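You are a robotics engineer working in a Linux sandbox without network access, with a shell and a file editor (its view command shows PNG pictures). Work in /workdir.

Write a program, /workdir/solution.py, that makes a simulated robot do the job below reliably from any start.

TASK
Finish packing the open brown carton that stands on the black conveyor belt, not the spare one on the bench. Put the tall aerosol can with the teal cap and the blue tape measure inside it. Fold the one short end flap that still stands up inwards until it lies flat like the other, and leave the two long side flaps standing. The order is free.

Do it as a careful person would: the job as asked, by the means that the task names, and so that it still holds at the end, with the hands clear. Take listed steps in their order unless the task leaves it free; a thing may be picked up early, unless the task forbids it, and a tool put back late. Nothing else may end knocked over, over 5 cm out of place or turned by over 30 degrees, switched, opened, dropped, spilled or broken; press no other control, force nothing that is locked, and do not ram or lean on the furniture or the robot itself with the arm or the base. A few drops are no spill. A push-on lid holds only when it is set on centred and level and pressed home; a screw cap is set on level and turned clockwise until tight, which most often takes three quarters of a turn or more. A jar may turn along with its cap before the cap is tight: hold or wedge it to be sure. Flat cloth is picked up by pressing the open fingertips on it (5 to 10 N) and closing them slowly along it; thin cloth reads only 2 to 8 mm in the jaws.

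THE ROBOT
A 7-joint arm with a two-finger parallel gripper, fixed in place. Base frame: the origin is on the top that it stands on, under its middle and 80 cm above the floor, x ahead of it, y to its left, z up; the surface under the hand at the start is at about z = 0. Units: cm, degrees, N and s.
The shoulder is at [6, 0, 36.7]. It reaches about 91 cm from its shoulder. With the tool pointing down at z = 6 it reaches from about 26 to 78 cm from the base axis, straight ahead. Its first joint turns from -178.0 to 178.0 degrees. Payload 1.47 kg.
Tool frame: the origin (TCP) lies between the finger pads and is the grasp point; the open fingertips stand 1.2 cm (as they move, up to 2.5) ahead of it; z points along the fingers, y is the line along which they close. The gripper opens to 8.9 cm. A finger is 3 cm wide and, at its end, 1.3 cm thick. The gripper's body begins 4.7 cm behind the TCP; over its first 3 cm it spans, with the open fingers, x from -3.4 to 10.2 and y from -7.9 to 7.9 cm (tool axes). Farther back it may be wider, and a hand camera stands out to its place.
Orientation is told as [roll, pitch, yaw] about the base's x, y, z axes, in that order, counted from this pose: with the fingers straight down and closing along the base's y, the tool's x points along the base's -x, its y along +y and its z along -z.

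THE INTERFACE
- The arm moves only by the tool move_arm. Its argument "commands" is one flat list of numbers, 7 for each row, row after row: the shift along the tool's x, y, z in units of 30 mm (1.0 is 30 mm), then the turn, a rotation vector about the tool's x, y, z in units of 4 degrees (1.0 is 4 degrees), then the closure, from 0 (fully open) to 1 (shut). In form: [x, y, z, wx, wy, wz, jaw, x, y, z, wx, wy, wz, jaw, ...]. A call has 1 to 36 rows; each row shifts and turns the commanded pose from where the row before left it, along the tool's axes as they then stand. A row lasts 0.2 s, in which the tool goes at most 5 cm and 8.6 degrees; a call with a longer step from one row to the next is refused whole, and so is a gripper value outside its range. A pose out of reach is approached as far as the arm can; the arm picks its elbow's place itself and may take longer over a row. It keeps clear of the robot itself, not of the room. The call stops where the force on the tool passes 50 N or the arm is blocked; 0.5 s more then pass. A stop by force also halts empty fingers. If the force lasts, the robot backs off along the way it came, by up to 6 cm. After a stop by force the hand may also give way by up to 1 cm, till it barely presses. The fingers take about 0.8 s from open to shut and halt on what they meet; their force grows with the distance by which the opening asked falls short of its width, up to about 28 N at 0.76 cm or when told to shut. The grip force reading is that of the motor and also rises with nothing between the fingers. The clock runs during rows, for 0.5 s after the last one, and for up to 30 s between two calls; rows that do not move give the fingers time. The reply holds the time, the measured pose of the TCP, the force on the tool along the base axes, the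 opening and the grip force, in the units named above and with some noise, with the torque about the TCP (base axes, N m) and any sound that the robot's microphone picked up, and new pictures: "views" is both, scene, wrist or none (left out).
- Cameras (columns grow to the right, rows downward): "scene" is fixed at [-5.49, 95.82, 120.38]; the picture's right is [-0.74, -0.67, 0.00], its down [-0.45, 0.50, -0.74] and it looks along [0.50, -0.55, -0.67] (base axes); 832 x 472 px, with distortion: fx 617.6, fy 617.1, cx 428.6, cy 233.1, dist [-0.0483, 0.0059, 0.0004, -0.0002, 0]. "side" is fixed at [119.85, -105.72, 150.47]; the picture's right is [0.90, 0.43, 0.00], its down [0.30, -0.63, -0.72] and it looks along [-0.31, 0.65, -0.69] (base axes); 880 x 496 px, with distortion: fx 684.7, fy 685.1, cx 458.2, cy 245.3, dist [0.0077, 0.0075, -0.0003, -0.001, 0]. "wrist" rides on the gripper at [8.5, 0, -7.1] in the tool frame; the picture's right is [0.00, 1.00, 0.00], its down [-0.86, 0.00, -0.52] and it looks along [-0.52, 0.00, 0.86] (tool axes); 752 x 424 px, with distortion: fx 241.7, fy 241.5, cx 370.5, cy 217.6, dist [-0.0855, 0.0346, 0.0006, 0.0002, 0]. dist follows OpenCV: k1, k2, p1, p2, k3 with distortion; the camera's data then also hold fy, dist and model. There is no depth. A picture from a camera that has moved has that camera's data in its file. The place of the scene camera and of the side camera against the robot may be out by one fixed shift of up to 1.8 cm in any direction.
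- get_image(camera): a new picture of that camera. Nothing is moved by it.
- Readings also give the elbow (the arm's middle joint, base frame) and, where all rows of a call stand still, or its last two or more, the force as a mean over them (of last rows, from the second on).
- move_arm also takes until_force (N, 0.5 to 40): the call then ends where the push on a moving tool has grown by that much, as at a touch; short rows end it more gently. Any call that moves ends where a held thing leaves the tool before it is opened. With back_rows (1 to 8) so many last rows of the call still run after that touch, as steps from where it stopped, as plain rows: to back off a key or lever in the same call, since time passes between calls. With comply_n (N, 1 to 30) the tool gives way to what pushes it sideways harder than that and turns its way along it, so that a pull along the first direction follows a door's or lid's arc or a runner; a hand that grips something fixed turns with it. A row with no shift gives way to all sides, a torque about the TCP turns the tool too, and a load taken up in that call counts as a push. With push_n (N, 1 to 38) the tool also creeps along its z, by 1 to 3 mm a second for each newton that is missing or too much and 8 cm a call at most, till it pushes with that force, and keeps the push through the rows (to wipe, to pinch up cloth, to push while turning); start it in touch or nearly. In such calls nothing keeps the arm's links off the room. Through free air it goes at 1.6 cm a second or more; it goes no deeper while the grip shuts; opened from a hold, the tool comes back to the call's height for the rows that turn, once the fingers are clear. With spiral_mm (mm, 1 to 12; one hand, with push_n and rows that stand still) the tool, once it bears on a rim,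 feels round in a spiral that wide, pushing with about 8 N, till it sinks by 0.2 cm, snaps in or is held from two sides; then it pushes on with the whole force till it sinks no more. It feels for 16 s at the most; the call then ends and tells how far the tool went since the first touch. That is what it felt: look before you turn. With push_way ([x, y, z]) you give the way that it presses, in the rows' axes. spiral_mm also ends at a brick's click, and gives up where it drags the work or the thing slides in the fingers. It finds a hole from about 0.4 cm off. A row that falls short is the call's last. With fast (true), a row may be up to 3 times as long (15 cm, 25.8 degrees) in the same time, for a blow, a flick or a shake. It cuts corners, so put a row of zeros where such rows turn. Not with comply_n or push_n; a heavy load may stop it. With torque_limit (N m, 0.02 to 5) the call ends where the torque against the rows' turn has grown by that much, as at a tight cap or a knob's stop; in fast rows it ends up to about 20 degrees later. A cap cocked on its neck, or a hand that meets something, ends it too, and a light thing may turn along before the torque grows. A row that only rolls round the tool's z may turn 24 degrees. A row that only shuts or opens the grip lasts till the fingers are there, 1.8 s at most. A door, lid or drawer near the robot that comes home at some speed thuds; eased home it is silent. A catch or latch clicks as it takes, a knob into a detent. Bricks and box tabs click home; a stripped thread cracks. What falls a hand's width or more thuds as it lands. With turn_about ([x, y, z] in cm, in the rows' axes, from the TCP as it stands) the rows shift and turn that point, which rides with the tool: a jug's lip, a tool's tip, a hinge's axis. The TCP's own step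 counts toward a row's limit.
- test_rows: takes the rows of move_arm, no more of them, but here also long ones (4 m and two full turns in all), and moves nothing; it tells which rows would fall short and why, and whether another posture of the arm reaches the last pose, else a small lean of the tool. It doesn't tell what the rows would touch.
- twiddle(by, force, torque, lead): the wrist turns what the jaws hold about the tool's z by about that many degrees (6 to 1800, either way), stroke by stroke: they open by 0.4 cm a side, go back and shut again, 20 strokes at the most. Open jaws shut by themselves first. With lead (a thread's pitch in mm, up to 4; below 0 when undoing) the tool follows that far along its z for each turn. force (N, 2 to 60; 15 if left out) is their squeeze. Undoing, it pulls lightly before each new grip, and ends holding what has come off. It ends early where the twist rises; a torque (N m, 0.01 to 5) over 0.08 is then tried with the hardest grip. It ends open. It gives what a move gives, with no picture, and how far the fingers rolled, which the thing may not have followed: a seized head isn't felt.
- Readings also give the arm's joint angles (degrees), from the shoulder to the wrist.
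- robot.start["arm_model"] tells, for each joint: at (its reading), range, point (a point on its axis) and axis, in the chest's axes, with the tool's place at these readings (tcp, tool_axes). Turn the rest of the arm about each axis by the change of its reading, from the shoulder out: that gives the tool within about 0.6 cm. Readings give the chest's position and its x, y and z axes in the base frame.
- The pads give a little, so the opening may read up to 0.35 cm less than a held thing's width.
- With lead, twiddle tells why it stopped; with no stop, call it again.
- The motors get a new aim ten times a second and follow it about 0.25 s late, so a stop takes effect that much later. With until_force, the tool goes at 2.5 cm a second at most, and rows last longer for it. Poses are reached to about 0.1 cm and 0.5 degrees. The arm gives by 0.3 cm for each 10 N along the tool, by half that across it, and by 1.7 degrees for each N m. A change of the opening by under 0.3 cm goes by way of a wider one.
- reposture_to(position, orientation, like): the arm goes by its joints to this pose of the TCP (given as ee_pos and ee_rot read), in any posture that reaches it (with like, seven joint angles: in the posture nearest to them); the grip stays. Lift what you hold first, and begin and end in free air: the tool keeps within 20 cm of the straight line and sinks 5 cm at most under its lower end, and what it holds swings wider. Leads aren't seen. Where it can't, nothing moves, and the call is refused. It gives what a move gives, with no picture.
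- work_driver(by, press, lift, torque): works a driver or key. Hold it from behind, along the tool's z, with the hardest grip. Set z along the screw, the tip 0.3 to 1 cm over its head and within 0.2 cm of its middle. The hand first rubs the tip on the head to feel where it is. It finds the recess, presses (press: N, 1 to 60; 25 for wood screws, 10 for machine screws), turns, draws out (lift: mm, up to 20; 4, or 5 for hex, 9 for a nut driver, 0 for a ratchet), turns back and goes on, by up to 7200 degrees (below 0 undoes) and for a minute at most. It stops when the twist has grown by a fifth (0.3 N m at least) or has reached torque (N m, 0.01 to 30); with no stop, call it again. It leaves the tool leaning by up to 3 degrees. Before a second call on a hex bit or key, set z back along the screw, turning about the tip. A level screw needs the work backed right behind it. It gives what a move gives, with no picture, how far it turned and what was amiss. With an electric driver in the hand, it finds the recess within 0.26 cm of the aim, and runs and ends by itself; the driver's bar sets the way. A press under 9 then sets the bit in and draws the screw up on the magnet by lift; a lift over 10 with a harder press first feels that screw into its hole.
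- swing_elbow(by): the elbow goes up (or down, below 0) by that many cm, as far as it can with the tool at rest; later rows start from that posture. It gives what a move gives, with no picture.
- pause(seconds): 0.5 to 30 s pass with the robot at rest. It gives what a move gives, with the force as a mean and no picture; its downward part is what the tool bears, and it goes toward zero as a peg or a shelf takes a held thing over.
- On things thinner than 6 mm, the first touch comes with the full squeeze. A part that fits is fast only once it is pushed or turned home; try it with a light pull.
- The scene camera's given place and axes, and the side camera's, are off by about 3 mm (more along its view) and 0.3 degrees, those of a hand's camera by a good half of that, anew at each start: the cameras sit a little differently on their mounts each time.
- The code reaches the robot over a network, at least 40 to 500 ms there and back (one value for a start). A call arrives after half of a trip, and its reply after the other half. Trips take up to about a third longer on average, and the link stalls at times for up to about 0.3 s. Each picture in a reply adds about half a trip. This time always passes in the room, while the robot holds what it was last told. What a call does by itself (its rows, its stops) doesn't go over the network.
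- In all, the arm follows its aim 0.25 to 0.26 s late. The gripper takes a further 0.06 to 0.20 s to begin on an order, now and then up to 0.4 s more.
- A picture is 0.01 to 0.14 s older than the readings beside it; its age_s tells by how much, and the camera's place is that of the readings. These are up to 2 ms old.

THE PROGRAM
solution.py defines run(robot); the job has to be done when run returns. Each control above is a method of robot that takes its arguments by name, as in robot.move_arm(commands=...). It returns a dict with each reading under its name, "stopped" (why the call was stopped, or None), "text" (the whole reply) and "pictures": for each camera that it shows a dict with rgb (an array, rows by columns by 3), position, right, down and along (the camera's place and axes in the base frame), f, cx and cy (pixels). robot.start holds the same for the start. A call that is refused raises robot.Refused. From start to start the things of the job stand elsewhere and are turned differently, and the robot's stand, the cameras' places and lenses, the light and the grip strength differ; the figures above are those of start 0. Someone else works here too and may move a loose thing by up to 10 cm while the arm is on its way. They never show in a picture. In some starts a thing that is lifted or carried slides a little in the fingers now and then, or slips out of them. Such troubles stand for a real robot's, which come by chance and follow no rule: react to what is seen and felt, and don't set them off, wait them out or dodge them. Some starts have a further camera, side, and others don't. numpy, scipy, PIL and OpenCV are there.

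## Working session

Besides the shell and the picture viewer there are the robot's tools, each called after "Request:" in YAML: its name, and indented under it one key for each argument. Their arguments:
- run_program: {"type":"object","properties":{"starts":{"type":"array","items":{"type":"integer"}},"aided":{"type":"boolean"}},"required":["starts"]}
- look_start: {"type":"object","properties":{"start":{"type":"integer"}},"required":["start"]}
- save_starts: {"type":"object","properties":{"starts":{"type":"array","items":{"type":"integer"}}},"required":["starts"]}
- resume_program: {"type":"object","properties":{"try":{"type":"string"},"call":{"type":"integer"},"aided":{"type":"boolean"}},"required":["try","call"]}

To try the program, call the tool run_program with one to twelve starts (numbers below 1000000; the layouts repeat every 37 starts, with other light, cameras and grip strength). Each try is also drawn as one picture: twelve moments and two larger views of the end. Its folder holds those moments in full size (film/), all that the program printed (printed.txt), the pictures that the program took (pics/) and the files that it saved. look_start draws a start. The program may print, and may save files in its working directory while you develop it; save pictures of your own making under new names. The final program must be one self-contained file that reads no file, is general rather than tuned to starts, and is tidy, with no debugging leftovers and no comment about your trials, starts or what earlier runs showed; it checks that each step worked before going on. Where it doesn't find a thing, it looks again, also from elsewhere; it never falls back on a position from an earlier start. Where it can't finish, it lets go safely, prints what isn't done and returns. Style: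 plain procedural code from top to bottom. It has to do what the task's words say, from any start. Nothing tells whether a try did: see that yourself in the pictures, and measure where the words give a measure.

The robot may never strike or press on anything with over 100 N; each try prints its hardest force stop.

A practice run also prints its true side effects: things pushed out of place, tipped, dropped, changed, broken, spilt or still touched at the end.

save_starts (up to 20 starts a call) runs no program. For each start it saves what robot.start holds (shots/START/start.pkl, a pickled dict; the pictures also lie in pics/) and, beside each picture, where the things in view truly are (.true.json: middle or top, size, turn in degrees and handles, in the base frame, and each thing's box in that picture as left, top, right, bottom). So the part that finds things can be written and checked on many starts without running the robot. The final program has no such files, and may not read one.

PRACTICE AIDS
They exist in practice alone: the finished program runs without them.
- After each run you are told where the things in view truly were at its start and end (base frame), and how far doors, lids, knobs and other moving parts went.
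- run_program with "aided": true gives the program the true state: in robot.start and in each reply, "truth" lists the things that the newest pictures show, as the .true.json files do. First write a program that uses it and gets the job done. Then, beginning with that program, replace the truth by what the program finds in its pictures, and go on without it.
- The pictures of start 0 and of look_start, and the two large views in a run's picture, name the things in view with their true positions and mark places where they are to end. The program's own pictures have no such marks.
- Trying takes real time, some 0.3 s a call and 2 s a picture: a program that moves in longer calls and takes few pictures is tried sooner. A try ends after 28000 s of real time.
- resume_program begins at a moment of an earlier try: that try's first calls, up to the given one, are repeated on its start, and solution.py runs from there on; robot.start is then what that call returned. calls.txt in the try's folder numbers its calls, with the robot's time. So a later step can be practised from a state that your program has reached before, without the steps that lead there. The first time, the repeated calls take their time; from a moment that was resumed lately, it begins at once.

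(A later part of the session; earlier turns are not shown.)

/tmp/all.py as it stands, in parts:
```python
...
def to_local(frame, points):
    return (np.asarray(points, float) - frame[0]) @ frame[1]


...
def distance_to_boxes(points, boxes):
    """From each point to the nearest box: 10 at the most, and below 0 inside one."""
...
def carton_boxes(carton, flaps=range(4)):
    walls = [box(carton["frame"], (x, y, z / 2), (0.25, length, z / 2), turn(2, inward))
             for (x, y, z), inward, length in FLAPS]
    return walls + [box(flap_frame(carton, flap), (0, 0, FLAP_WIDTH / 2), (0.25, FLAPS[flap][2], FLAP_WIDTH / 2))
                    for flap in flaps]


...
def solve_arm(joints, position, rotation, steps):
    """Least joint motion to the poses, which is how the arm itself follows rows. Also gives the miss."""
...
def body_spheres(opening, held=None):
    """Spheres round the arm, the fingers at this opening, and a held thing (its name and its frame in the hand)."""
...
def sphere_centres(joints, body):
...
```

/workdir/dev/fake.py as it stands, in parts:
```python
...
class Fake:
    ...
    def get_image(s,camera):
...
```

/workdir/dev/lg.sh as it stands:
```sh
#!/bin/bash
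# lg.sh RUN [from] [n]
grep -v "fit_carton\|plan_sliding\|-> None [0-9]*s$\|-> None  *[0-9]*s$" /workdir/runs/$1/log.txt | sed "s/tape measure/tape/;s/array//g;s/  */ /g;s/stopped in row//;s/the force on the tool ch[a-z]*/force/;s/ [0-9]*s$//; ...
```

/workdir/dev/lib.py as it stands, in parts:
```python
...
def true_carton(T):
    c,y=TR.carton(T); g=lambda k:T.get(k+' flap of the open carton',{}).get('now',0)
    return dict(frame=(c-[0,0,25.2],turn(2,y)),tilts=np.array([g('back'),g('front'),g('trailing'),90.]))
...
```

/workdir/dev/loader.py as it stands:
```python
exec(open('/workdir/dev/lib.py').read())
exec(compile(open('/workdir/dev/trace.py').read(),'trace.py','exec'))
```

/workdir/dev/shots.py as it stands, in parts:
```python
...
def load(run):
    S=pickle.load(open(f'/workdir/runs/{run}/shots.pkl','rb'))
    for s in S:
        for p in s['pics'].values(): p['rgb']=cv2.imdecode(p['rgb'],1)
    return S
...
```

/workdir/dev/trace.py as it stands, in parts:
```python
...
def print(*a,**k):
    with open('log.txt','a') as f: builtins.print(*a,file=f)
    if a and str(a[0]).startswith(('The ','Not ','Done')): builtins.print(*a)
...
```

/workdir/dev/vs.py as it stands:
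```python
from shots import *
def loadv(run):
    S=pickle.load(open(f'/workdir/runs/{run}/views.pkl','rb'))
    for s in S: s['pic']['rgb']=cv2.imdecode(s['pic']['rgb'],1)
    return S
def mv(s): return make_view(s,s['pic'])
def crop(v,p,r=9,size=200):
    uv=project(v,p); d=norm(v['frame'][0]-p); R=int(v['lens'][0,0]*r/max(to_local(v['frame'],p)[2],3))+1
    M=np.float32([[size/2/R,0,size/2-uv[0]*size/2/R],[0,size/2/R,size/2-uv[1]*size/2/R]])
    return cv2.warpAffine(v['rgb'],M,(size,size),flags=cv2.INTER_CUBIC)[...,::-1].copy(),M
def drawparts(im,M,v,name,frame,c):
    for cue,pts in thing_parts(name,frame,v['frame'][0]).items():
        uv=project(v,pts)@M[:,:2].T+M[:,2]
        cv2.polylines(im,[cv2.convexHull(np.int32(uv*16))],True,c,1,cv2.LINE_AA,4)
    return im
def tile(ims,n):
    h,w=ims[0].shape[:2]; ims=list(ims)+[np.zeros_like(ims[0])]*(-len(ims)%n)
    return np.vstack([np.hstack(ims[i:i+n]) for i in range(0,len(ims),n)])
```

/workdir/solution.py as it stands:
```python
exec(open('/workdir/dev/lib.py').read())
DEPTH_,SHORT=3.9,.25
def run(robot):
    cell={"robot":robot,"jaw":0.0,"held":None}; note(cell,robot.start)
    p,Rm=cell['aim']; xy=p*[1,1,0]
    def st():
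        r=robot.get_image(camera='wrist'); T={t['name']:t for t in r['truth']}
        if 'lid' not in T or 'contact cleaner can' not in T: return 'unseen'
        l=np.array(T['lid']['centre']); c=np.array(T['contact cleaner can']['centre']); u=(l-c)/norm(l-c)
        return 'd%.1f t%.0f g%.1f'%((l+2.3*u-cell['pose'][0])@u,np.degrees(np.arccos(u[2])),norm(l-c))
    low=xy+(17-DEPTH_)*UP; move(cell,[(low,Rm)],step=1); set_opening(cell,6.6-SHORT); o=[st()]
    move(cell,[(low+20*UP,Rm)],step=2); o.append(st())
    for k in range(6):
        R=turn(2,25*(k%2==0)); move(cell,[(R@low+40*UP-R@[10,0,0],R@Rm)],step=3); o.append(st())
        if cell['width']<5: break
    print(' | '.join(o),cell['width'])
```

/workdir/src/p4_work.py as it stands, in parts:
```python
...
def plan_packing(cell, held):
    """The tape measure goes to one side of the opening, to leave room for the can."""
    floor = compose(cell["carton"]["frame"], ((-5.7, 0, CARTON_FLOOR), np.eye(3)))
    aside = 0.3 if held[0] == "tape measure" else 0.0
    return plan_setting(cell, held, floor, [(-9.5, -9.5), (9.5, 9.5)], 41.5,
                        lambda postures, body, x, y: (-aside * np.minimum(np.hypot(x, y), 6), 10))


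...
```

Request:
resume_program:
  try: "013_start70"
  call: 152
  aided: true

```text
start 70: the program ran to its end; ended at 345 s after 17 calls; force stops 0; side effects: carton was pushed out of place; picture: runs/018_start70/film.png
truly, at the start (base frame, cm): contact cleaner can middle [66.8, -19.9, 7.5], turned 88.0 degrees; tape measure middle [41.5, -50.8, 2.7], turned 68.0 degrees; trailing flap of the open carton middle [56.7, 51.5, 30.9], turned to 3.0 degrees (shut 90.0, open 0.0); leading flap of the open carton middle [35.8, 30.5, 25.2], turned to 89.9 degrees (shut 90.0, open 0.0); back flap of the open carton middle [52.9, 30.6, 31.4], turned to -3.0 degrees (shut 90.0, open 0.0); front flap of the open carton middle [35.8, 47.6, 31.4], turned to -2.0 degrees (shut 90.0, open 0.0); arm tip roller middle [50.3, 50.3, 49.5], turned to -0.0 degrees (shut 0.0, open 360.0)
truly, at the end (base frame, cm): contact cleaner can middle [67.2, -18.8, 7.5], turned 84.0 degrees; tape measure middle [37.1, 27.4, 4.1], turned 178.0 degrees; trailing flap of the open carton middle [51.8, 35.8, 30.9], turned to 3.0 degrees (shut 90.0, open 0.0); lid middle [67.2, -18.8, 14.7], turned 84.0 degrees; back flap of the open carton middle [47.5, 15.1, 31.4], turned to 0.7 degrees (shut 90.0, open 0.0)
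truly, parts that move: trailing flap of the open carton turns from 90 (shut) to 0 (open) degrees: 3 at the start, 3 to 3 on the way, 3 at the end; leading flap of the open carton turns from 90 (shut) to 0 (open) degrees: 89.9 at the start, 89.6 to 89.9 on the way, 89.6 at the end; back flap of the open carton turns from 90 (shut) to 0 (open) degrees: -3 at the start, -3 to 0.7 on the way, 0.7 at the end; front flap of the open carton turns from 90 (shut) to 0 (open) degrees: -2 at the start, -2 to -2 on the way, -2 at the end; arm tip roller turns from 0 (shut) to 360 (open) degrees: -0 at the start, -0 to -0 on the way, -0 at the end; main switch turns from 0 (shut) to 90 (open) degrees: 90 at the start, 90 to 90 on the way, 90 at the end; start button slides from 0 (shut) to 5 (open) mm: -0 at the start, -0 to -0 on the way, -0 at the end; air valve turns from 0 (shut) to 90 (open) degrees: 90 at the start, 90 to 90 on the way, 90 at the end
d3.7 t0 g7.2 | d-7.9 t0 g7.2 | unseen | d-35.8 t0 g7.2 | unseen | d-35.7 t0 g7.2 | unseen | d-35.7 t0 g7.2 6.34
```

Request:
resume_program:
  try: "013_start71"
  call: 128
  aided: true

```text
start 71: the program ran to its end; ended at 243 s after 17 calls; force stops 0; side effects: lube is still touched; lube/cap is still touched; picture: runs/019_start71/film.png
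truly, at the start (base frame, cm): contact cleaner can middle [57.8, 20.8, 7.5], turned -71.0 degrees; tape measure middle [64.3, 11.2, 2.7], turned 10.0 degrees; trailing flap of the open carton middle [18.0, 51.5, 30.9], turned to 3.0 degrees (shut 90.0, open 0.0); lid middle [57.8, 20.8, 14.7], turned -71.0 degrees
truly, at the end (base frame, cm): contact cleaner can middle [47.6, 21.2, 46.6], turned -78.0 degrees; tape measure middle [1.0, 54.0, 4.1], turned -57.0 degrees; trailing flap of the open carton middle [18.0, 51.5, 30.9], turned to 3.0 degrees (shut 90.0, open 0.0); lid middle [47.6, 21.2, 53.8], turned -78.0 degrees
truly, parts that move: trailing flap of the open carton turns from 90 (shut) to 0 (open) degrees: 3 at the start, 3 to 3 on the way, 3 at the end; start button slides from 0 (shut) to 5 (open) mm: -0 at the start, -0 to -0 on the way, -0 at the end; main switch turns from 0 (shut) to 90 (open) degrees: 90 at the start, 90 to 90 on the way, 90 at the end; stop button slides from 0 (shut) to 5 (open) mm: -0 at the start, -0 to -0 on the way, -0 at the end; back flap of the open carton turns from 90 (shut) to 0 (open) degrees: -3 at the start, -3 to -3 on the way, -3 at the end; reset button slides from 0 (shut) to 5 (open) mm: -0 at the start, -0 to -0 on the way, -0 at the end; air valve turns from 0 (shut) to 90 (open) degrees: 90 at the start, 90 to 90 on the way, 90 at the end; jog button slides from 0 (shut) to 5 (open) mm: -0 at the start, -0 to -0 on the way, -0 at the end
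d3.8 t0 g7.2 | d3.9 t0 g7.2 | d3.9 t1 g7.2 | d3.4 t0 g7.3 | d3.4 t1 g7.2 | d3.0 t1 g7.2 | d3.0 t0 g7.2 | d3.0 t1 g7.2 6.5
```

```bash
cd /workdir/dev; cp loader.py ../solution.py; export OMP_NUM_THREADS=1; python - <<'EOF'
from vs import *
S=pickle.load(open('/workdir/runs/013_start71/views.pkl','rb')); s=S[19]
cell=dict(s); got={}
_plan=plan
import lib
def fakeplan(path_of,rate,low,high,**k): got['p']=path_of
lib.plan=fakeplan
plan_packing(cell,s['held'])
P,R=got['p'](*np.array([[5.2,-2.6,0,-152.2,-10.4,-7.1,19.6]]).T[...,None]); P,R=P[0][::-1],R[0][::-1]
from scipy.spatial.transform import Slerp
t=np.linspace(0,7,57); Pf=np.array([np.interp(t,np.arange(8),P[:,k]) for k in range(3)]).T; Rf=Slerp(np.arange(8),Rotation.from_matrix(R))(t).as_matrix()
q=s['joints'][None]; body=body_spheres(4.7,s['held']); tc=true_carton(s['T'])
for k,(p,r) in enumerate(zip(Pf,Rf)):
    q,_=solve_arm(q,p[None],r[None],4)
    c=sphere_centres(q,body)[0]; d=distance_to_boxes(c,carton_boxes(tc))-body[:,4]; i=d.argmin()
    if k%2==0 and d[i]<2.5: print(k/8,p,'%.1f'%d[i],body[i],to_local(tc['frame'],c[i]))
print(s['joints'],q)
EOF
bash lg.sh 013_start38 | grep -B6 -A3 "force.* F .*" | grep -B5 -A3 "t 12[0-9][0-9]" | cut -c1-130 | head -24
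```

```text
3.0 [ 0.9 54.4 24.1] 2.4 [ 7.   0.   4.5 -3.8  1.6] [ 3.4 -0.3 28.2]
3.25 [ 0.9 54.4 22.6] 1.6 [ 7.   0.   4.5 -3.8  1.6] [ 3.4 -0.4 26.7]
3.5 [ 0.9 54.4 21. ] 1.3 [ 7.   0.   4.5 -3.8  1.6] [ 3.4 -0.4 25.2]
3.75 [ 0.9 54.4 19.5] 1.3 [ 7.  -1.8  3.4 -6.2  1.6] [ 3.4 -2.8 25.8]
4.0 [ 0.9 54.4 18. ] 1.4 [ 7.  -1.8  3.4 -6.2  1.6] [ 3.4 -2.9 24.3]
4.25 [ 0.9 54.4 16.6] 1.6 [ 7.   0.   2.2 -7.8  3.3] [ 1.4 -2.3 24.5]
4.5 [ 0.9 54.4 15.2] 1.7 [  7.    0.    2.1 -10.1   3.3] [ 1.3 -2.8 25.4]
4.75 [ 0.9 54.4 13.8] 1.8 [  7.    0.    2.1 -10.1   3.3] [ 1.3 -2.8 24. ]
5.0 [ 0.9 54.4 12.4] 1.7 [ 5.   7.6 -0.5  0.   3.9] [-0.7 -6.3 37.3]
5.25 [ 0.9 54.4 11.2] 1.6 [ 5.   7.6 -0.5  0.   3.9] [-0.7 -6.4 36.1]
5.5 [ 0.9 54.4 10. ] 1.5 [ 5.   7.6 -0.5  0.   3.9] [-0.7 -6.5 34.9]
5.75 [ 0.9 54.4  8.8] 1.4 [ 5.   7.6 -0.5  0.   3.9] [-0.7 -6.5 33.7]
6.0 [ 0.9 54.4  7.6] 1.3 [ 5.   7.6 -0.5  0.   3.9] [-0.6 -6.6 32.5]
6.25 [ 0.9 54.4  6.8] 1.2 [ 5.   7.6 -0.5  0.   3.9] [-0.6 -6.6 31.7]
6.5 [ 0.9 54.4  6. ] 1.2 [ 5.   7.6 -0.5  0.   3.9] [-0.6 -6.6 30.8]
6.75 [ 0.9 54.4  5.1] 1.2 [ 5.   7.6 -0.5  0.   3.9] [-0.6 -6.6 30. ]
7.0 [ 0.9 54.4  4.3] 1.1 [ 5.   7.6 -0.5  0.   3.9] [-0.6 -6.7 29.2]
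[ 91.3   5.5   3.5  91.9   1.8  72.4 150.9] [[ 92.5  46.3   2.7  98.   -0.3  45.1 151.6]]
```

```bash
cd /workdir; ls runs/013_start71/film | tr '\n' ' '; awk '$2>128 && $2<166' runs/013_start71/calls.txt | tr '\n' ';'; grep -n "t 12[0-9][0-9]\|t 13[0-9][0-9]" runs/013_start38/log.txt | cut -c1-220; grep -n -B3 -A3 "t 12[0-9][0-9]" runs/013_start38/log.txt | cut -c1-140 | head -20
```

```text
00_0s.png 01_19s.png 02_51s.png 03_69s.png 04_93s.png 05_125s.png 06_182s.png 07_231s.png 08_305s.png 09_347s.png 10_464s.png 11_538s.png 76 130.4 s reposture_to;77 131.6 s pause;78 131.8 s get_image;79 148.9 s move_arm;80 150.9 s move_arm;81 152.6 s move_arm;82 158.7 s move_arm;83 160.4 s move_arm;84 162.6 s reposture_to;85 163.8 s pause;86 164.0 s get_image;87 165.8 s reposture_to;
```

```bash
cd /workdir; cat > solution.py <<'EOF'
def run(robot):
    for c in ('scene','side','wrist'):
        try: r=robot.get_image(camera=c)
        except robot.Refused: continue
        print(c,[(t['name'][:5],t.get('now')) for t in r['truth'] if 'flap of the open' in t['name']])
    print(robot.start['joint angles'],robot.start['ee_pos'],robot.start['ee_rot'])
EOF
```

```text
(no output)
```

Request:
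resume_program:
  try: "013_start71"
  call: 80
  aided: true

```text
start 71: the program ran to its end; ended at 144 s after 3 calls; force stops 0; side effects: carton is still touched; carton near is still touched; tape measure is still touched; picture: runs/020_start71/film.png
truly, at the start (base frame, cm): contact cleaner can middle [57.8, 20.8, 7.5], turned -71.0 degrees; tape measure middle [64.3, 11.2, 2.7], turned 10.0 degrees; trailing flap of the open carton middle [18.0, 51.5, 30.9], turned to 3.0 degrees (shut 90.0, open 0.0); lid middle [57.8, 20.8, 14.7], turned -71.0 degrees
truly, at the end (base frame, cm): contact cleaner can middle [57.8, 20.8, 7.5], turned -71.0 degrees; open carton top [0.5, 51.9, 1.1], turned 179.0 degrees; tape measure middle [1.0, 54.2, 4.9], turned -56.0 degrees; trailing flap of the open carton middle [18.0, 52.3, 31.2], turned to 3.0 degrees (shut 90.0, open 0.0); open carton middle [0.5, 52.2, 13.1], turned 179.0 degrees; leading flap of the open carton middle [-11.6, 52.8, 25.5], turned to 89.7 degrees (shut 90.0, open 0.0); front flap of the open carton middle [0.8, 65.9, 31.2], turned to -13.7 degrees (shut 90.0, open 0.0); back flap of the open carton middle [0.2, 40.6, 32.0], turned to -3.0 degrees (shut 90.0, open 0.0); air valve middle [31.0, 55.0, 6.6], turned to 90.0 degrees (shut 0.0, open 90.0); main switch middle [31.0, 47.0, 6.6], turned to 90.0 degrees (shut 0.0, open 90.0); speed dial middle [31.0, 62.5, 6.6], turned to 45.0 degrees (shut 0.0, open 90.0); stop button middle [39.5, 52.0, 6.0], slid to -0.0 (shut 0.0, open 0.5); reset button middle [39.5, 57.5, 6.0], slid to -0.0 (shut 0.0, open 0.5); start button middle [39.5, 46.5, 6.0], slid to -0.0 (shut 0.0, open 0.5); jog button middle [39.5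, 63.0, 6.0], slid to -0.0 (shut 0.0, open 0.5); arm button middle [39.5, 68.5, 6.0], slid to -0.0 (shut 0.0, open 0.5)
truly, parts that move: trailing flap of the open carton turns from 90 (shut) to 0 (open) degrees: 3 at the start, 3 to 3 on the way, 3 at the end; start button slides from 0 (shut) to 5 (open) mm: -0 at the start, -0 to -0 on the way, -0 at the end; main switch turns from 0 (shut) to 90 (open) degrees: 90 at the start, 90 to 90 on the way, 90 at the end; stop button slides from 0 (shut) to 5 (open) mm: -0 at the start, -0 to -0 on the way, -0 at the end; back flap of the open carton turns from 90 (shut) to 0 (open) degrees: -3 at the start, -3 to -3 on the way, -3 at the end; reset button slides from 0 (shut) to 5 (open) mm: -0 at the start, -0 to -0 on the way, -0 at the end; air valve turns from 0 (shut) to 90 (open) degrees: 90 at the start, 90 to 90 on the way, 90 at the end; jog button slides from 0 (shut) to 5 (open) mm: -0 at the start, -0 to -0 on the way, -0 at the end
scene [('trail', 3.0), ('leadi', 89.7), ('front', -13.7), ('back ', -3.0)]
side [('trail', 3.0), ('leadi', 89.7), ('front', -13.7), ('back ', -3.0)]
wrist [('trail', 3.0), ('leadi', 89.7), ('front', -13.7), ('back ', -3.0)]
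[93.3, 44.2, 1.6, 98.6, 1.1, 46.5, 150.4] [0.98, 54.36, 5.88] [6.2, 7.2, 123.6]
```

```bash
cd /workdir; cp dev/loader.py solution.py; wc -l src/*.py; cat src/p0_head.py src/p1_geo.py
```

```text
   74 src/p0_head.py
  268 src/p1_geo.py
  108 src/p2_move.py
  110 src/p3_see.py
  162 src/p3b_find.py
  188 src/p3c_things.py
  310 src/p4_work.py
   48 src/p5_run.py
 1268 total
"""Pack the carton on the conveyor: put in the tape measure and the can, fold the standing end flap.

Units are cm and degrees. A frame or pose is a pair (position, axes) in the robot's base frame.
The dict `cell` holds the robot, its latest readings and what has been seen of the room.
"""
import cv2
import numpy as np
from numpy.linalg import norm
from scipy.ndimage import distance_transform_edt, map_coordinates
from scipy.spatial.transform import Rotation

RANDOM = np.random.default_rng(0)
UP = np.array([0.0, 0.0, 1.0])
DOWNWARD = np.diag([-1.0, 1.0, -1.0])
BASE = (np.zeros(3), np.eye(3))


# The arm: offset and twist before each joint, and the part of the joints' ranges that is used.
LINKS = [((6, 0, 36.7), 0), ((0, 0, 0), -90), ((0, -29.3, 0), 90), ((5.25, 0, 0), 90),
         ((7.75, -34.25, 0), 90), ((0, 0, 0), 90), ((7.6, 9.7, 0), -90)]
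SHOULDER = np.array(LINKS[0][0], float)
JOINT_MIN = np.array([-155.0, -100, -155, 40, -155, -70, -158])
JOINT_MAX = np.array([155.0, 105, 155, 160, 155, 145, 158])
FULL_OPENING = 8.9
CAMERA_IN_HAND = np.array([8.5, 0, -7.1])

# Its shape, as capsules: link (7 is the tool frame), the two ends, radius. Then its plate, column and mast.
CAPSULES = [
    (2, (0, 0, -10), (1.6, 2, -1.4), 4.5), (2, (5, 2.4, 0), (5.2, -2.6, 0), 4.6),
    (3, (0, 0, 7), (6.4, -7.5, 7), 4.5), (3, (7.8, -8, 0), (7.8, -18, 0), 4.4),
    (4, (0, 0, -17.4), (0, 2, -14), 4.1), (4, (0, 2, -14), (0, 6.7, -5.5), 3.7),
    (4, (0, 6.7, -5.5), (0, 6, 0), 3.6), (4, (0, 1, -12), (0, 3, -3), 3.3),
    (5, (0, 0, -1), (0, 0, 2), 4.1), (5, (0, 0, 1), (7.6, -0.5, 0), 3.9),
    (5, (7.6, 0, 0), (7.6, 10, 0), 3.9), (5, (2.5, 2.3, 0.5), (6.6, 5, 0.5), 3.6),
    (7, (0, -2, -12.4), (0, -2.2, -7.8), 3.3), (7, (0, 2, -12.4), (0, 2.2, -7.8), 3.3),
    (7, (-1.8, -3.4, -6.2), (-1.8, 3.4, -6.2), 1.6), (7, (1.8, -3.4, -6.2), (1.8, 3.4, -6.2), 1.6),
    (7, (4.5, 0, -12), (7.5, 0, -9.5), 1.5), (7, (9.2, 0, -8.3), (9.2, 0, -8.3), 2.3),
    (7, (-4, 0, -8.3), (-4, 0, -10.5), 2.3)]
STAND = [((0, 4, 4), (16, 19, 4)), ((6, 0, 20), (5, 5, 20)), ((-12, 18, 60), (4, 4, 60))]

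# The carton, with x from the standing end flap to the folded one.
# Its flaps (left, right, standing end, folded end): middle of the hinge, inward heading, half length.
FLAPS = [((0, 11.8, 25.6), -90, 17.8), ((0, -11.8, 25.6), 90, 17.8),
         ((-17.8, 0, 25.2), 0, 11.6), ((17.8, 0, 25.2), 180, 11.6)]
END_FLAP = 2
FLAP_WIDTH = 11.5
CARTON_FLOOR = 0.8

# Half sizes of the things to pack. The can's z runs up to its cap; the tape measure's y is its thin way.
HALF = {"tape measure": np.array([3.6, 1.6, 3.35]), "can": np.array([3.3, 3.3, 8.8])}
RESTS = {"tape measure": [np.eye(3), np.array([[1.0, 0, 0], [0, 0, -1], [0, 1, 0]])],
         "can": [np.eye(3), np.array([[0.0, 0, 1], [0, 1, 0], [-1, 0, 0]])]}

# The packing station, with x along the belt and z up from the belt's top. Boxes are middle and half size.
BELT_X, FRAME_Y = (-11.0, 89.0), 23.5
BENCH_Z, BENCH_FRONT = -0.6, -71.0
TENSIONERS = [((-0.5, y, 0), (8.5, 2.7, 1)) for y in (-22, 22)]
PANEL = ((65, -34.5, 3.5), (23.5, 10, 4.5))
SPARE_CARTON = ((-43, 7, 18), (19.5, 14, 19.5))
MACHINE = [((40, 50, 60), (55, 9, 80)), ((120, 0, 60), (32.5, 60, 80))]
FOLDING_ARM = ((79.7, 0, 57), (14, 4, 3.1), -39)
GOODS_HEIGHT = 18.0

# The coloured controls on its panel, by which the station is recognised.
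CONTROLS = [("red", (47, -31, 7)), ("blue", (55, -31, 7)), ("green", (46.5, -39.5, 6.7)), ("red", (52, -39.5, 6.7)),
            ("blue", (57.5, -39.5, 6.7)), ("yellow", (68.5, -39.5, 6.7)), ("red", (80.3, -38.2, 11)),
            ("teal", (76, -28.8, 5.5))]

# The grid of 1 cm cells over the bench, in the base frame, on which loose goods are mapped.
GRID_CORNER, GRID_SIZE = np.array([-70, -110, 1]), (190, 220, 30)

# Colours: hue, spread of the hue and least saturation, in differences of the channels' logarithms.
COLOURS = {"brown": (1, 13, 0.34), "red": (-29, 11, 0.45), "yellow": (23, 9, 0.5), "green": (107, 20, 0.3),
           "teal": (154, 13, 0.4), "blue": (184, 16, 0.35)}


# ---------------------------------------------------------------- geometry

def turn(axis, degrees):
    """Rotation matrices about the x (0), y (1) or z (2) axis, for one angle or an array of them."""
    angle = np.radians(degrees)
    i, j = (axis + 1) % 3, (axis + 2) % 3
    matrix = np.zeros(np.shape(angle) + (3, 3))
    matrix[..., axis, axis] = 1
    matrix[..., i, i] = matrix[..., j, j] = np.cos(angle)
    matrix[..., j, i] = np.sin(angle)
    matrix[..., i, j] = -np.sin(angle)
    return matrix


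def apply(rotation, vector):
    return (rotation @ np.asarray(vector, float)[..., None])[..., 0]


def vec(x, y, z):
    return np.stack(np.broadcast_arrays(x, y, z), -1).astype(float)


def wrap(degrees):
    return (degrees + 180) % 360 - 180


def heading(vector):
    return np.degrees(np.arctan2(vector[..., 1], vector[..., 0]))


def bearing(point):
    return heading(point - SHOULDER)


def reach(point):
    return norm((point - SHOULDER)[..., :2], axis=-1)


def tip_over(lean, toward):
    """The rotation that swings a downward direction by `lean` toward a heading."""
    return turn(2, toward) @ turn(1, -lean) @ turn(2, -toward)


def hand(yaw, lean=0.0, toward=0.0):
    """Fingers down with the hand's camera on the side `yaw`, then leaned to point `toward` a heading."""
    return tip_over(lean, toward) @ turn(2, yaw + 180) @ DOWNWARD


def to_world(frame, points):
    return frame[0] + np.asarray(points, float) @ frame[1].T


def to_local(frame, points):
    return (np.asarray(points, float) - frame[0]) @ frame[1]


def compose(frame, inner):
    return frame[0] + apply(frame[1], inner[0]), frame[1] @ inner[1]


def invert(frame):
    return -frame[0] @ frame[1], frame[1].T


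def box(frame, middle, half, axes=np.eye(3)):
    return *compose(frame, (middle, axes)), np.array(half, float)


def distance_to_boxes(points, boxes):
    """From each point to the nearest box: 10 at the most, and below 0 inside one."""
    flat = np.ones((4, points[..., 0].size), np.float32)
    flat[:3] = np.moveaxis(points, -1, 0).reshape(3, -1)
    nearest = np.full(flat.shape[1], 10, np.float32)
    for middle, axes, half in boxes:
        beyond = np.abs(np.float32(np.c_[axes.T, -middle @ axes]) @ flat)
        beyond -= np.float32(half)[:, None]
        near = np.flatnonzero(beyond.max(0) < nearest)
        beyond = beyond[:, near]
        nearest[near] = np.minimum(nearest[near], norm(beyond.clip(0), axis=0) + beyond.max(0).clip(None, 0))
    return nearest.reshape(points.shape[:-1])


def extent(name, axes, direction):
    """How far a thing with these axes reaches from its middle in a direction."""
    along = np.abs(apply(np.swapaxes(axes, -1, -2), direction))
    if name == "can":
        return HALF[name][0] * norm(along[..., :2], axis=-1) + HALF[name][2] * along[..., 2]
    return along @ HALF[name]


def flap_frame(carton, flap):
    """On the middle of a flap's hinge: x inward while it stands, y along the hinge, z up the flap."""
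    hinge, inward, _ = FLAPS[flap]
    return compose(carton["frame"], (hinge, turn(2, inward) @ turn(1, carton["tilts"][..., flap])))


def carton_boxes(carton, flaps=range(4)):
    walls = [box(carton["frame"], (x, y, z / 2), (0.25, length, z / 2), turn(2, inward))
             for (x, y, z), inward, length in FLAPS]
    return walls + [box(flap_frame(carton, flap), (0, 0, FLAP_WIDTH / 2), (0.25, FLAPS[flap][2], FLAP_WIDTH / 2))
                    for flap in flaps]


def fixture_boxes(cell):
    """All that stands on the bench and is to be left alone."""
    station = cell["station"]
    return ([box(BASE, *part) for part in STAND] + [box(station, *FOLDING_ARM[:2], turn(1, FOLDING_ARM[2]))]
            + [box(station, *part) for part in [PANEL, SPARE_CARTON] + MACHINE])


def obstacles(cell, but=None, flaps=range(4)):
    """Boxes round all that is known, leaving out one thing."""
    boxes = [box(frame, (0, 0, 0), HALF[name]) for name, frame in cell["things"].items() if name != but]
    return boxes + fixture_boxes(cell) + carton_boxes(cell["carton"], flaps)


def keep_out(cell):
    """Boxes that the arm keeps out of on its way. What is low or far counts as taken until it has been seen."""
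    if cell["station"] is None:
        ring = [box((SHOULDER, turn(2, angle)), (74, 0, 0), (10, 40, 90)) for angle in range(-90, 91, 45)]
        return ring + [box(BASE, (60, 0, 0), (45, 90, 40)), box(BASE, (-30, 0, 60), (16, 90, 60))]
    goods = box(cell["station"], (0, 0, BENCH_Z), (200, 200, GOODS_HEIGHT))
    if cell["carton"] is None:
        return fixture_boxes(cell) + [goods, box(cell["station"], (50, 0, 19), (40, 34, 19))]
    return obstacles(cell, but=cell["held"] and cell["held"][0]) + [goods]


def distance_to_goods(cell, points):
    """From each point to the nearest cell of the grid that has not been seen to be free."""
    return map_coordinates(cell["room"], np.moveaxis(points - GRID_CORNER, -1, 0), order=1, mode="nearest")


# ---------------------------------------------------------------- arm model and planning

def link_frames(joints):
    """Origins and axes of the seven links and the tool, for an array of postures."""
    angles = np.array(joints, float)
    angles[..., 3] = 180 - angles[..., 3]
    axes = np.broadcast_to(np.eye(3), angles.shape[:-1] + (3, 3))
    origin, origins, frames = 0, [], []
    for i, (offset, twist) in enumerate(LINKS):
        origin = origin + axes @ np.array(offset, float)
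        axes = axes @ turn(0, twist) @ turn(2, angles[..., i])
        origins.append(origin)
        frames.append(axes)
    return np.stack(origins + [origin + 15 * axes[..., 2]], -2), np.stack(frames + [axes], -3)


def tool_pose(joints):
    origins, frames = link_frames(joints)
    return origins[..., 7, :], frames[..., 7, :, :]


def solve_arm(joints, position, rotation, steps):
    """Least joint motion to the poses, which is how the arm itself follows rows. Also gives the miss."""
    for _ in range(steps):
        origins, frames = link_frames(joints)
        error = rotation @ frames[:, 7].swapaxes(1, 2)
        twist = (error - error.swapaxes(1, 2))[:, [2, 0, 1], [1, 2, 0]]
        twist /= np.sqrt(np.maximum(1 + np.trace(error, axis1=1, axis2=2), 1e-6))[:, None]
        miss = np.concatenate([position - origins[:, 7], 30 * twist], 1)
        axes = frames[:, :7, :, 2] * np.array([1, 1, 1, -1, 1, 1, 1])[:, None]
        jacobian = np.concatenate([np.cross(axes, origins[:, 7:] - origins[:, :7]), 30 * axes], 2)
        damped = jacobian.swapaxes(1, 2) @ jacobian + np.eye(6)
        change = np.degrees(jacobian @ np.linalg.solve(damped, miss[..., None]))[..., 0]
        joints = joints + change * np.minimum(1, 25 / (np.abs(change).max(1, keepdims=True) + 1e-9))
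    return joints, norm(miss, axis=1)


def thing_capsules(name):
    if name == "can":
        return [((0, 0, -5.6), (0, 0, 5.6), 3.4)]
    return [((-1.9, 0, z), (1.9, 0, z), 1.9) for z in (-1.6, 0, 1.6)]


def spheres(capsules):
    """Rows of link, centre and radius that cover these capsules."""
    rows = []
    for link, a, b, radius in capsules:
        count = 1 + int(np.ceil(norm(np.subtract(a, b)) / max(0.75 * radius, 1.2)))
        rows += [(link, *centre, radius) for centre in np.linspace(a, b, count)]
    return np.array(rows)


def body_spheres(opening, held=None):
    """Spheres round the arm, the fingers at this opening, and a held thing (its name and its frame in the hand)."""
    capsules = list(CAPSULES)
    ahead = np.sqrt(5.5 ** 2 - (opening / 2 - 0.9) ** 2) - 4.2
    for side in (-1, 1):
        pad = side * (opening / 2 + 0.65)
        capsules.append((7, (0, side * 3.5, -9), (0, pad + side * 1.55, ahead - 4.9), 1.6))
        capsules += [(7, (x, pad + side * 0.7, ahead - 3), (x, pad, ahead + 0.4), 0.85) for x in (-0.7, 0.7)]
    if held:
        capsules += [(7, *to_world(held[1], [a, b]), radius) for a, b, radius in thing_capsules(held[0])]
    return spheres(capsules)


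def sphere_centres(joints, body):
    origins, frames = link_frames(joints)
    weights = np.zeros((8, 4, len(body)), np.float32)
    weights[body[:, 0].astype(int), :, np.arange(len(body))] = np.c_[body[:, 1:4], np.ones(len(body))]
    links = np.moveaxis(np.concatenate([frames, origins[..., None]], -1), -2, 0).astype(np.float32)
    centres = links.reshape(-1, 32) @ weights.reshape(32, -1)
    return np.moveaxis(centres.reshape(links.shape[:-2] + (len(body),)), 0, -1)


def clearance(joints, body, boxes):
    """Least gap between the arm and the boxes, for each posture."""
    return (distance_to_boxes(sphere_centres(joints, body), boxes) - body[:, 4]).min(-1)


def search(cost_of, low, high, broods=5, rounds=12, size=120):
    """The choices between `low` and `high` that cost least, bred from some broods of random trials, and their cost."""
    low, high = np.array(low, float), np.array(high, float)
    best = RANDOM.uniform(low, high, (broods * size, len(low)))
    best[0] = (low + high) / 2
    costs = np.concatenate([cost_of(trials) for trials in np.split(best, broods)])
    for part in np.linspace(0, 1, rounds):
        order = np.argsort(costs)[:int(size * (0.25 - 0.19 * part))]
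        best, costs = best[order], costs[order]
        parent, one, other = best[(len(best) * RANDOM.random((3, size)) ** [[1.6], [1], [1]]).astype(int)]
        scale = 0.12 * 0.1 ** part * 0.2 ** RANDOM.random((size, 1))
        change = (one - other) * RANDOM.random((size, 1)) ** 2 + RANDOM.normal(size=parent.shape) * scale * (high - low)
        trials = np.clip(parent + change, low, high)
        best, costs = np.vstack([best, trials]), np.append(costs, cost_of(trials))
    return best[costs.argmin()], costs.min()


def follow(positions, rotations, swivel):
    """Postures along paths of tool poses, begun with the elbow swivelled so far, and how badly each path fits."""
    azimuth, zero = bearing(positions[:, 0]), np.zeros(len(positions))
    pointing = apply(turn(2, -azimuth), rotations[:, 0, :, 2])
    pitch = np.degrees(np.arctan2(pointing[:, 0], -pointing[:, 2]))
    joints = np.stack([azimuth + swivel, zero + 25, -1.1 * swivel, zero + 75, zero, 80 - pitch, zero], 1)
    joints[:, 6] = heading((tool_pose(joints)[1].swapaxes(1, 2) @ rotations[:, 0])[:, :, 0])
    postures, misfit = [], 0
    for k in range(positions.shape[1]):
        joints, miss = solve_arm(joints, positions[:, k], rotations[:, k], 3 if k else 9)
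        overrun = np.maximum(JOINT_MIN - joints, joints - JOINT_MAX).clip(0).max(1)
        misfit = np.maximum(misfit, np.maximum(miss - 0.5, 0) + 0.1 * overrun)
        postures.append(joints)
    return np.stack(postures, 1), misfit


def plan(path_of, rate, low, high, **effort):
    """The best path of the tool for choices between `low` and `high`, or None where the arm can take none.

    path_of(*choices) gives the tool's poses, and rate(postures, *choices) a cost and a shortfall (above 0 is unfit).
    """
    def judge(trials):
        positions, rotations = path_of(*trials[:, :-1].T[..., None])
        rotations = np.broadcast_to(rotations, positions.shape + (3,))
        postures, misfit = follow(positions, rotations, trials[:, -1])
        cost, shortfall = rate(postures, *trials[:, :-1].T)
        shortfall = np.maximum(shortfall, 0) + misfit
        strain = 0.004 * np.abs(trials[:, -1]) + 0.03 * (55 - postures[..., 3].min(1)).clip(0)
        return cost + strain + 20 * shortfall + 2 * (shortfall > 0), shortfall, positions, rotations, postures

    for _ in range(3):
        choices, _ = search(lambda trials: judge(trials)[0], [*low, -65], [*high, 65], **effort)
        cost, shortfall, positions, rotations, postures = (part[0] for part in judge(choices[None]))
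        if shortfall <= 0:
            return {"cost": cost, "choices": choices[:-1], "path": list(zip(positions, rotations)), "postures": postures}
        if shortfall > 2:
            break
    return None
```

```bash
cd /workdir; cat src/p2_move.py src/p3_see.py
```

```text
# ---------------------------------------------------------------- moving the arm

def note(cell, reply, aim=None):
    """Keep a reply's readings. Tells whether the tool got to its aim, still holding what it held."""
    rotation = Rotation.from_euler("xyz", reply["ee_rot"], degrees=True).as_matrix() @ DOWNWARD
    cell["pose"] = np.array(reply["ee_pos"], float), rotation
    cell["joints"] = np.array(reply["joint angles"], float)
    cell["width"] = reply["width"]
    arrived = aim is not None and not reply["stopped"] and norm(cell["pose"][0] - aim[0]) < 0.7
    cell["aim"] = aim if arrived else cell["pose"]
    if cell["held"] and cell["width"] < 2:
        print(f"The {cell['held'][0]} slipped out of the fingers.")
        cell["held"] = None
        return False
    return arrived


def move(cell, path, step=3.0, **options):
    """Take the tool through these poses in straight lines. Tells whether it got to the last one."""
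    poses = [cell["aim"]]
    for position, rotation in path:
        start, axes = poses[-1]
        twist = Rotation.from_matrix(axes.T @ rotation).as_rotvec()
        count = 1 + int(max(norm(position - start), np.degrees(norm(twist)) / 2) / step)
        poses += [(start + (position - start) * part, axes @ Rotation.from_rotvec(twist * part).as_matrix())
                  for part in np.arange(1, count + 1) / count]
    for first in range(0, len(poses) - 1, 36):
        part, rows = poses[first:first + 37], []
        for before, after in zip(part, part[1:]):
            shift, twist = compose(invert(before), after)
            rows += [*(shift / 3), *(Rotation.from_matrix(twist).as_rotvec(degrees=True) / 4), cell["jaw"]]
        if not note(cell, cell["robot"].move_arm(commands=[float(x) for x in rows], **options), part[-1]):
            return False
    return True


def set_opening(cell, opening):
    cell["jaw"] = float(np.clip(1 - opening / FULL_OPENING, 0, 1))
    note(cell, cell["robot"].move_arm(commands=[0, 0, 0, 0, 0, 0, cell["jaw"]] * 3), cell["aim"])


def route(cell, goal):
    """Postures on a clear way to a goal posture: straight in the joints, or bowed round what is in the way."""
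    start, boxes = cell["joints"], keep_out(cell)
    body = body_spheres(min(cell["width"], FULL_OPENING), cell["held"])
    part = np.linspace(0, 1, 21)[:, None]
    ends = clearance(np.array([start, goal]), body, boxes) - 0.3
    wanted = np.minimum(4.5, np.minimum(ends[0] + 15 * part, ends[1] + 15 * (1 - part)))[:, 0]

    def way(bows):
        return start + (goal - start) * part + np.sin(np.pi * part) * bows[:, None]

    def lack(bows):
        postures = way(bows)
        overrun = np.maximum(JOINT_MIN - 12 - postures, postures - JOINT_MAX - 12).clip(0).max((1, 2))
        return (wanted - clearance(postures, body, boxes)).max(1).clip(0) + 0.1 * overrun

    bow = np.zeros(7)
    if lack(bow[None])[0] > 0:
        span = np.array([40, 60, 30, 60, 40, 50, 40])
        bow, _ = search(lambda bows: 50 * lack(bows) + norm(bows, axis=1), -span, span, 3, 8, 80)
    return way(bow[None])[0] if lack(bow[None])[0] < 1.5 else None


def travel(cell, goal):
    """Go to a posture through free air, in hops short enough for the arm to keep to the way."""
    way = route(cell, goal)
    if way is None:
        return False
    swing = np.abs(np.diff(way, axis=0) * [1, 1, 1, 1, 0.7, 0.7, 0.3]).max(1).sum()
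    for k in np.linspace(0, len(way) - 1, min(int(swing / 25), 9) + 2)[1:].round().astype(int):
        position, rotation = tool_pose(way[k])
        angles = Rotation.from_matrix(rotation @ DOWNWARD).as_euler("xyz", degrees=True)
        try:
            reply = cell["robot"].reposture_to(position=position.tolist(), orientation=angles.tolist(),
                                               like=way[k].tolist())
        except cell["robot"].Refused:
            return False
        if not note(cell, reply, (position, rotation)):
            return False
    body = spheres(CAPSULES[2:])
    return norm(sphere_centres(cell["joints"], body) - sphere_centres(goal, body), axis=1).max() < 5


def aim_camera(cell, target, eye):
    """Point the hand's camera at a target from as near to `eye` as the arm gets."""
    boxes, body = keep_out(cell), body_spheres(FULL_OPENING, cell["held"])
    sight = target - eye
    slant, distance = np.degrees(np.arctan2(norm(sight[:2]), -sight[2])), norm(sight)

    def path_of(spin, swing, tilt, away, offset):
        facing = tip_over(slant + tilt, heading(sight) + swing) @ hand(bearing(eye) + spin)
        rotation = facing @ turn(1, offset)
        return target - facing[..., 2] * away[..., None] - apply(rotation, CAMERA_IN_HAND), rotation

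    def rate(postures, *choices):
        position, rotation = path_of(*choices)
        astray = norm(position + apply(rotation, CAMERA_IN_HAND) - eye, axis=1)
        effort = (np.abs(postures[:, 0] - cell["joints"]) * [1, 1, 1, 1, 1, 1, 0.5]).sum(1)
        return 0.3 * astray + 0.006 * effort, 4.5 - clearance(postures, body, boxes)[:, 0]

    for _ in range(3):
        way = plan(path_of, rate, [-180, -90, -30, 0.7 * distance, 12], [180, 90, 45, 1.7 * distance, 36], rounds=8)
        if way and travel(cell, way["postures"][0]):
            return True
    return False


# ---------------------------------------------------------------- pictures

def ramp(value, low, high):
    return np.clip((value - low) / (high - low), 0, 1).astype(np.float32)


def blur(image, pixels):
    return cv2.GaussianBlur(np.float32(image), (0, 0), pixels)


def make_view(cell, picture):
    """A picture without its distortion and colour cast, as maps of colours; the robot and its load are masked."""
    lens = np.array([[picture["f"], 0, picture["cx"]], [0, picture.get("fy", picture["f"]), picture["cy"]], [0, 0, 1]])
    distortion = np.array(picture.get("dist", np.zeros(5)), float)
    rgb = cv2.undistort(picture["rgb"], lens, distortion)
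    seen = cv2.undistort(np.ones(rgb.shape[:2], np.float32), lens, distortion) > 0.99
    grey = (rgb.min(2) > 55) & (rgb.max(2) < 245)
    balance = np.median(rgb[grey] / rgb[grey].mean(1, keepdims=True), 0) if grey.any() else 1
    red, green, blue = np.moveaxis(np.log(blur(rgb, 0.7) / np.float32(balance) + 4), 2, 0)
    tint = red - blue + 1.15j * (green - (red + blue) / 2)
    view = {"frame": (np.array(picture["position"], float), np.array([picture[k] for k in ("right", "down", "along")]).T),
            "lens": lens, "light": (red + green + blue) / 3, "tint": tint, "rgb": rgb}
    for colour, (hue, spread, least) in COLOURS.items():
        off = np.abs(wrap(np.angle(tint, deg=True) - hue))
        view[colour] = ramp(off, 1.3 * spread, 0.7 * spread) * ramp(np.abs(tint), 0.7 * least, 1.3 * least)
    view["slopes"] = np.gradient(view["light"])
    body = body_spheres(min(cell["width"], FULL_OPENING), cell["held"])
    view["open"] = seen & ~hidden_by_spheres(view, sphere_centres(cell["joints"], body), body[:, 4] + 0.25)
    return view


def hidden_by_spheres(view, centres, radii):
    height, width = view["light"].shape
    u, v = np.meshgrid(np.arange(0, width, 4) + 1.5, np.arange(0, height, 4) + 1.5)
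    rays = vec(u, v, 1) @ np.linalg.inv(view["lens"]).T
    centres = to_local(view["frame"], centres)
    clear = (centres ** 2).sum(1) - radii ** 2
    along = np.float32(rays / norm(rays, axis=2, keepdims=True)) @ np.float32(centres[clear > 1].T)
    hidden = np.float32((along > np.sqrt(clear[clear > 1])).any(2))
    return cv2.resize(hidden, (width, height)) > 0


def look(cell, camera="wrist"):
    cell["robot"].pause(seconds=0.5)
    reply = cell["robot"].get_image(camera=camera)
    return make_view(cell, reply["pictures"][camera])


def look_from(cell, target, eyes):
    """The hand's views of a target from those of the eyes that the arm gets near."""
    return [look(cell) for eye in eyes if aim_camera(cell, target, eye)]


def look_from_afar(cell):
    return [look(cell, camera) for camera in cell["robot"].start["pictures"] if camera != "wrist"]


def project(view, points):
    """Pixels of points; far outside the picture for what is behind the camera."""
    pixels = to_local(view["frame"], points) @ view["lens"].T
    depth = pixels[..., 2:]
    return np.where(depth > 1, pixels[..., :2] / np.maximum(depth, 1), -1e5).astype(np.float32)


def sample(view, image, points):
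    """An image's values at points of the room; 0 outside the picture."""
    pixels = project(view, points)
    return map_coordinates(np.float32(image), pixels.reshape(-1, 2).T[::-1], order=1).reshape(pixels.shape[:-1])


def outlines(view, parts, scale=1.0, corner=0):
    """Pixel outlines of convex parts (each an array of points), as cv2 draws them with 4 bits of fraction."""
    pixels = [project(view, part) for part in parts]
    return [(np.int32(16 * ((part - corner + 0.5) * scale - 0.5)), part[..., 0] > -1e5) for part in pixels]


def paint(mask, shapes, trial=...):
    for pixels, ahead in shapes:
        pixels = pixels[trial][ahead[trial]]
        if len(pixels) > 2:
            cv2.fillConvexPoly(mask, cv2.convexHull(pixels), 1, cv2.LINE_8, 4)
    return mask


def silhouette(view, parts):
    return paint(np.zeros(view["open"].shape, np.uint8), outlines(view, parts)) > 0


def coverage(view, weights, parts, scale=1.0):
    """For each trial, the sum of the weights within the silhouette of its convex parts (trials by points by 3)."""
    left, top, width, height = cv2.boundingRect(np.uint8(weights != 0))
    if min(width, height) * scale < 2:
        return np.zeros(len(parts[0]))
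    weights = cv2.resize(np.float32(weights[top:top + height, left:left + width]), None, None, scale, scale, cv2.INTER_AREA)
    shapes = outlines(view, parts, scale, (left, top))
    masks = (paint(np.zeros(weights.shape, np.float32), shapes, trial) for trial in range(len(parts[0])))
    return np.array([np.vdot(mask, weights) for mask in masks]) / scale ** 2


def placed(frames, points):
    return frames[0][..., None, :] + points @ np.swapaxes(frames[1], -1, -2)


def box_points(middle, half, count=2):
    """Points on a box's edges."""
    steps = np.linspace(-1, 1, count)
    grid = vec(*np.meshgrid(steps, steps, steps)).reshape(-1, 3)
    return np.array(middle) + grid[(np.abs(grid) == 1).sum(1) > 1] * half
```

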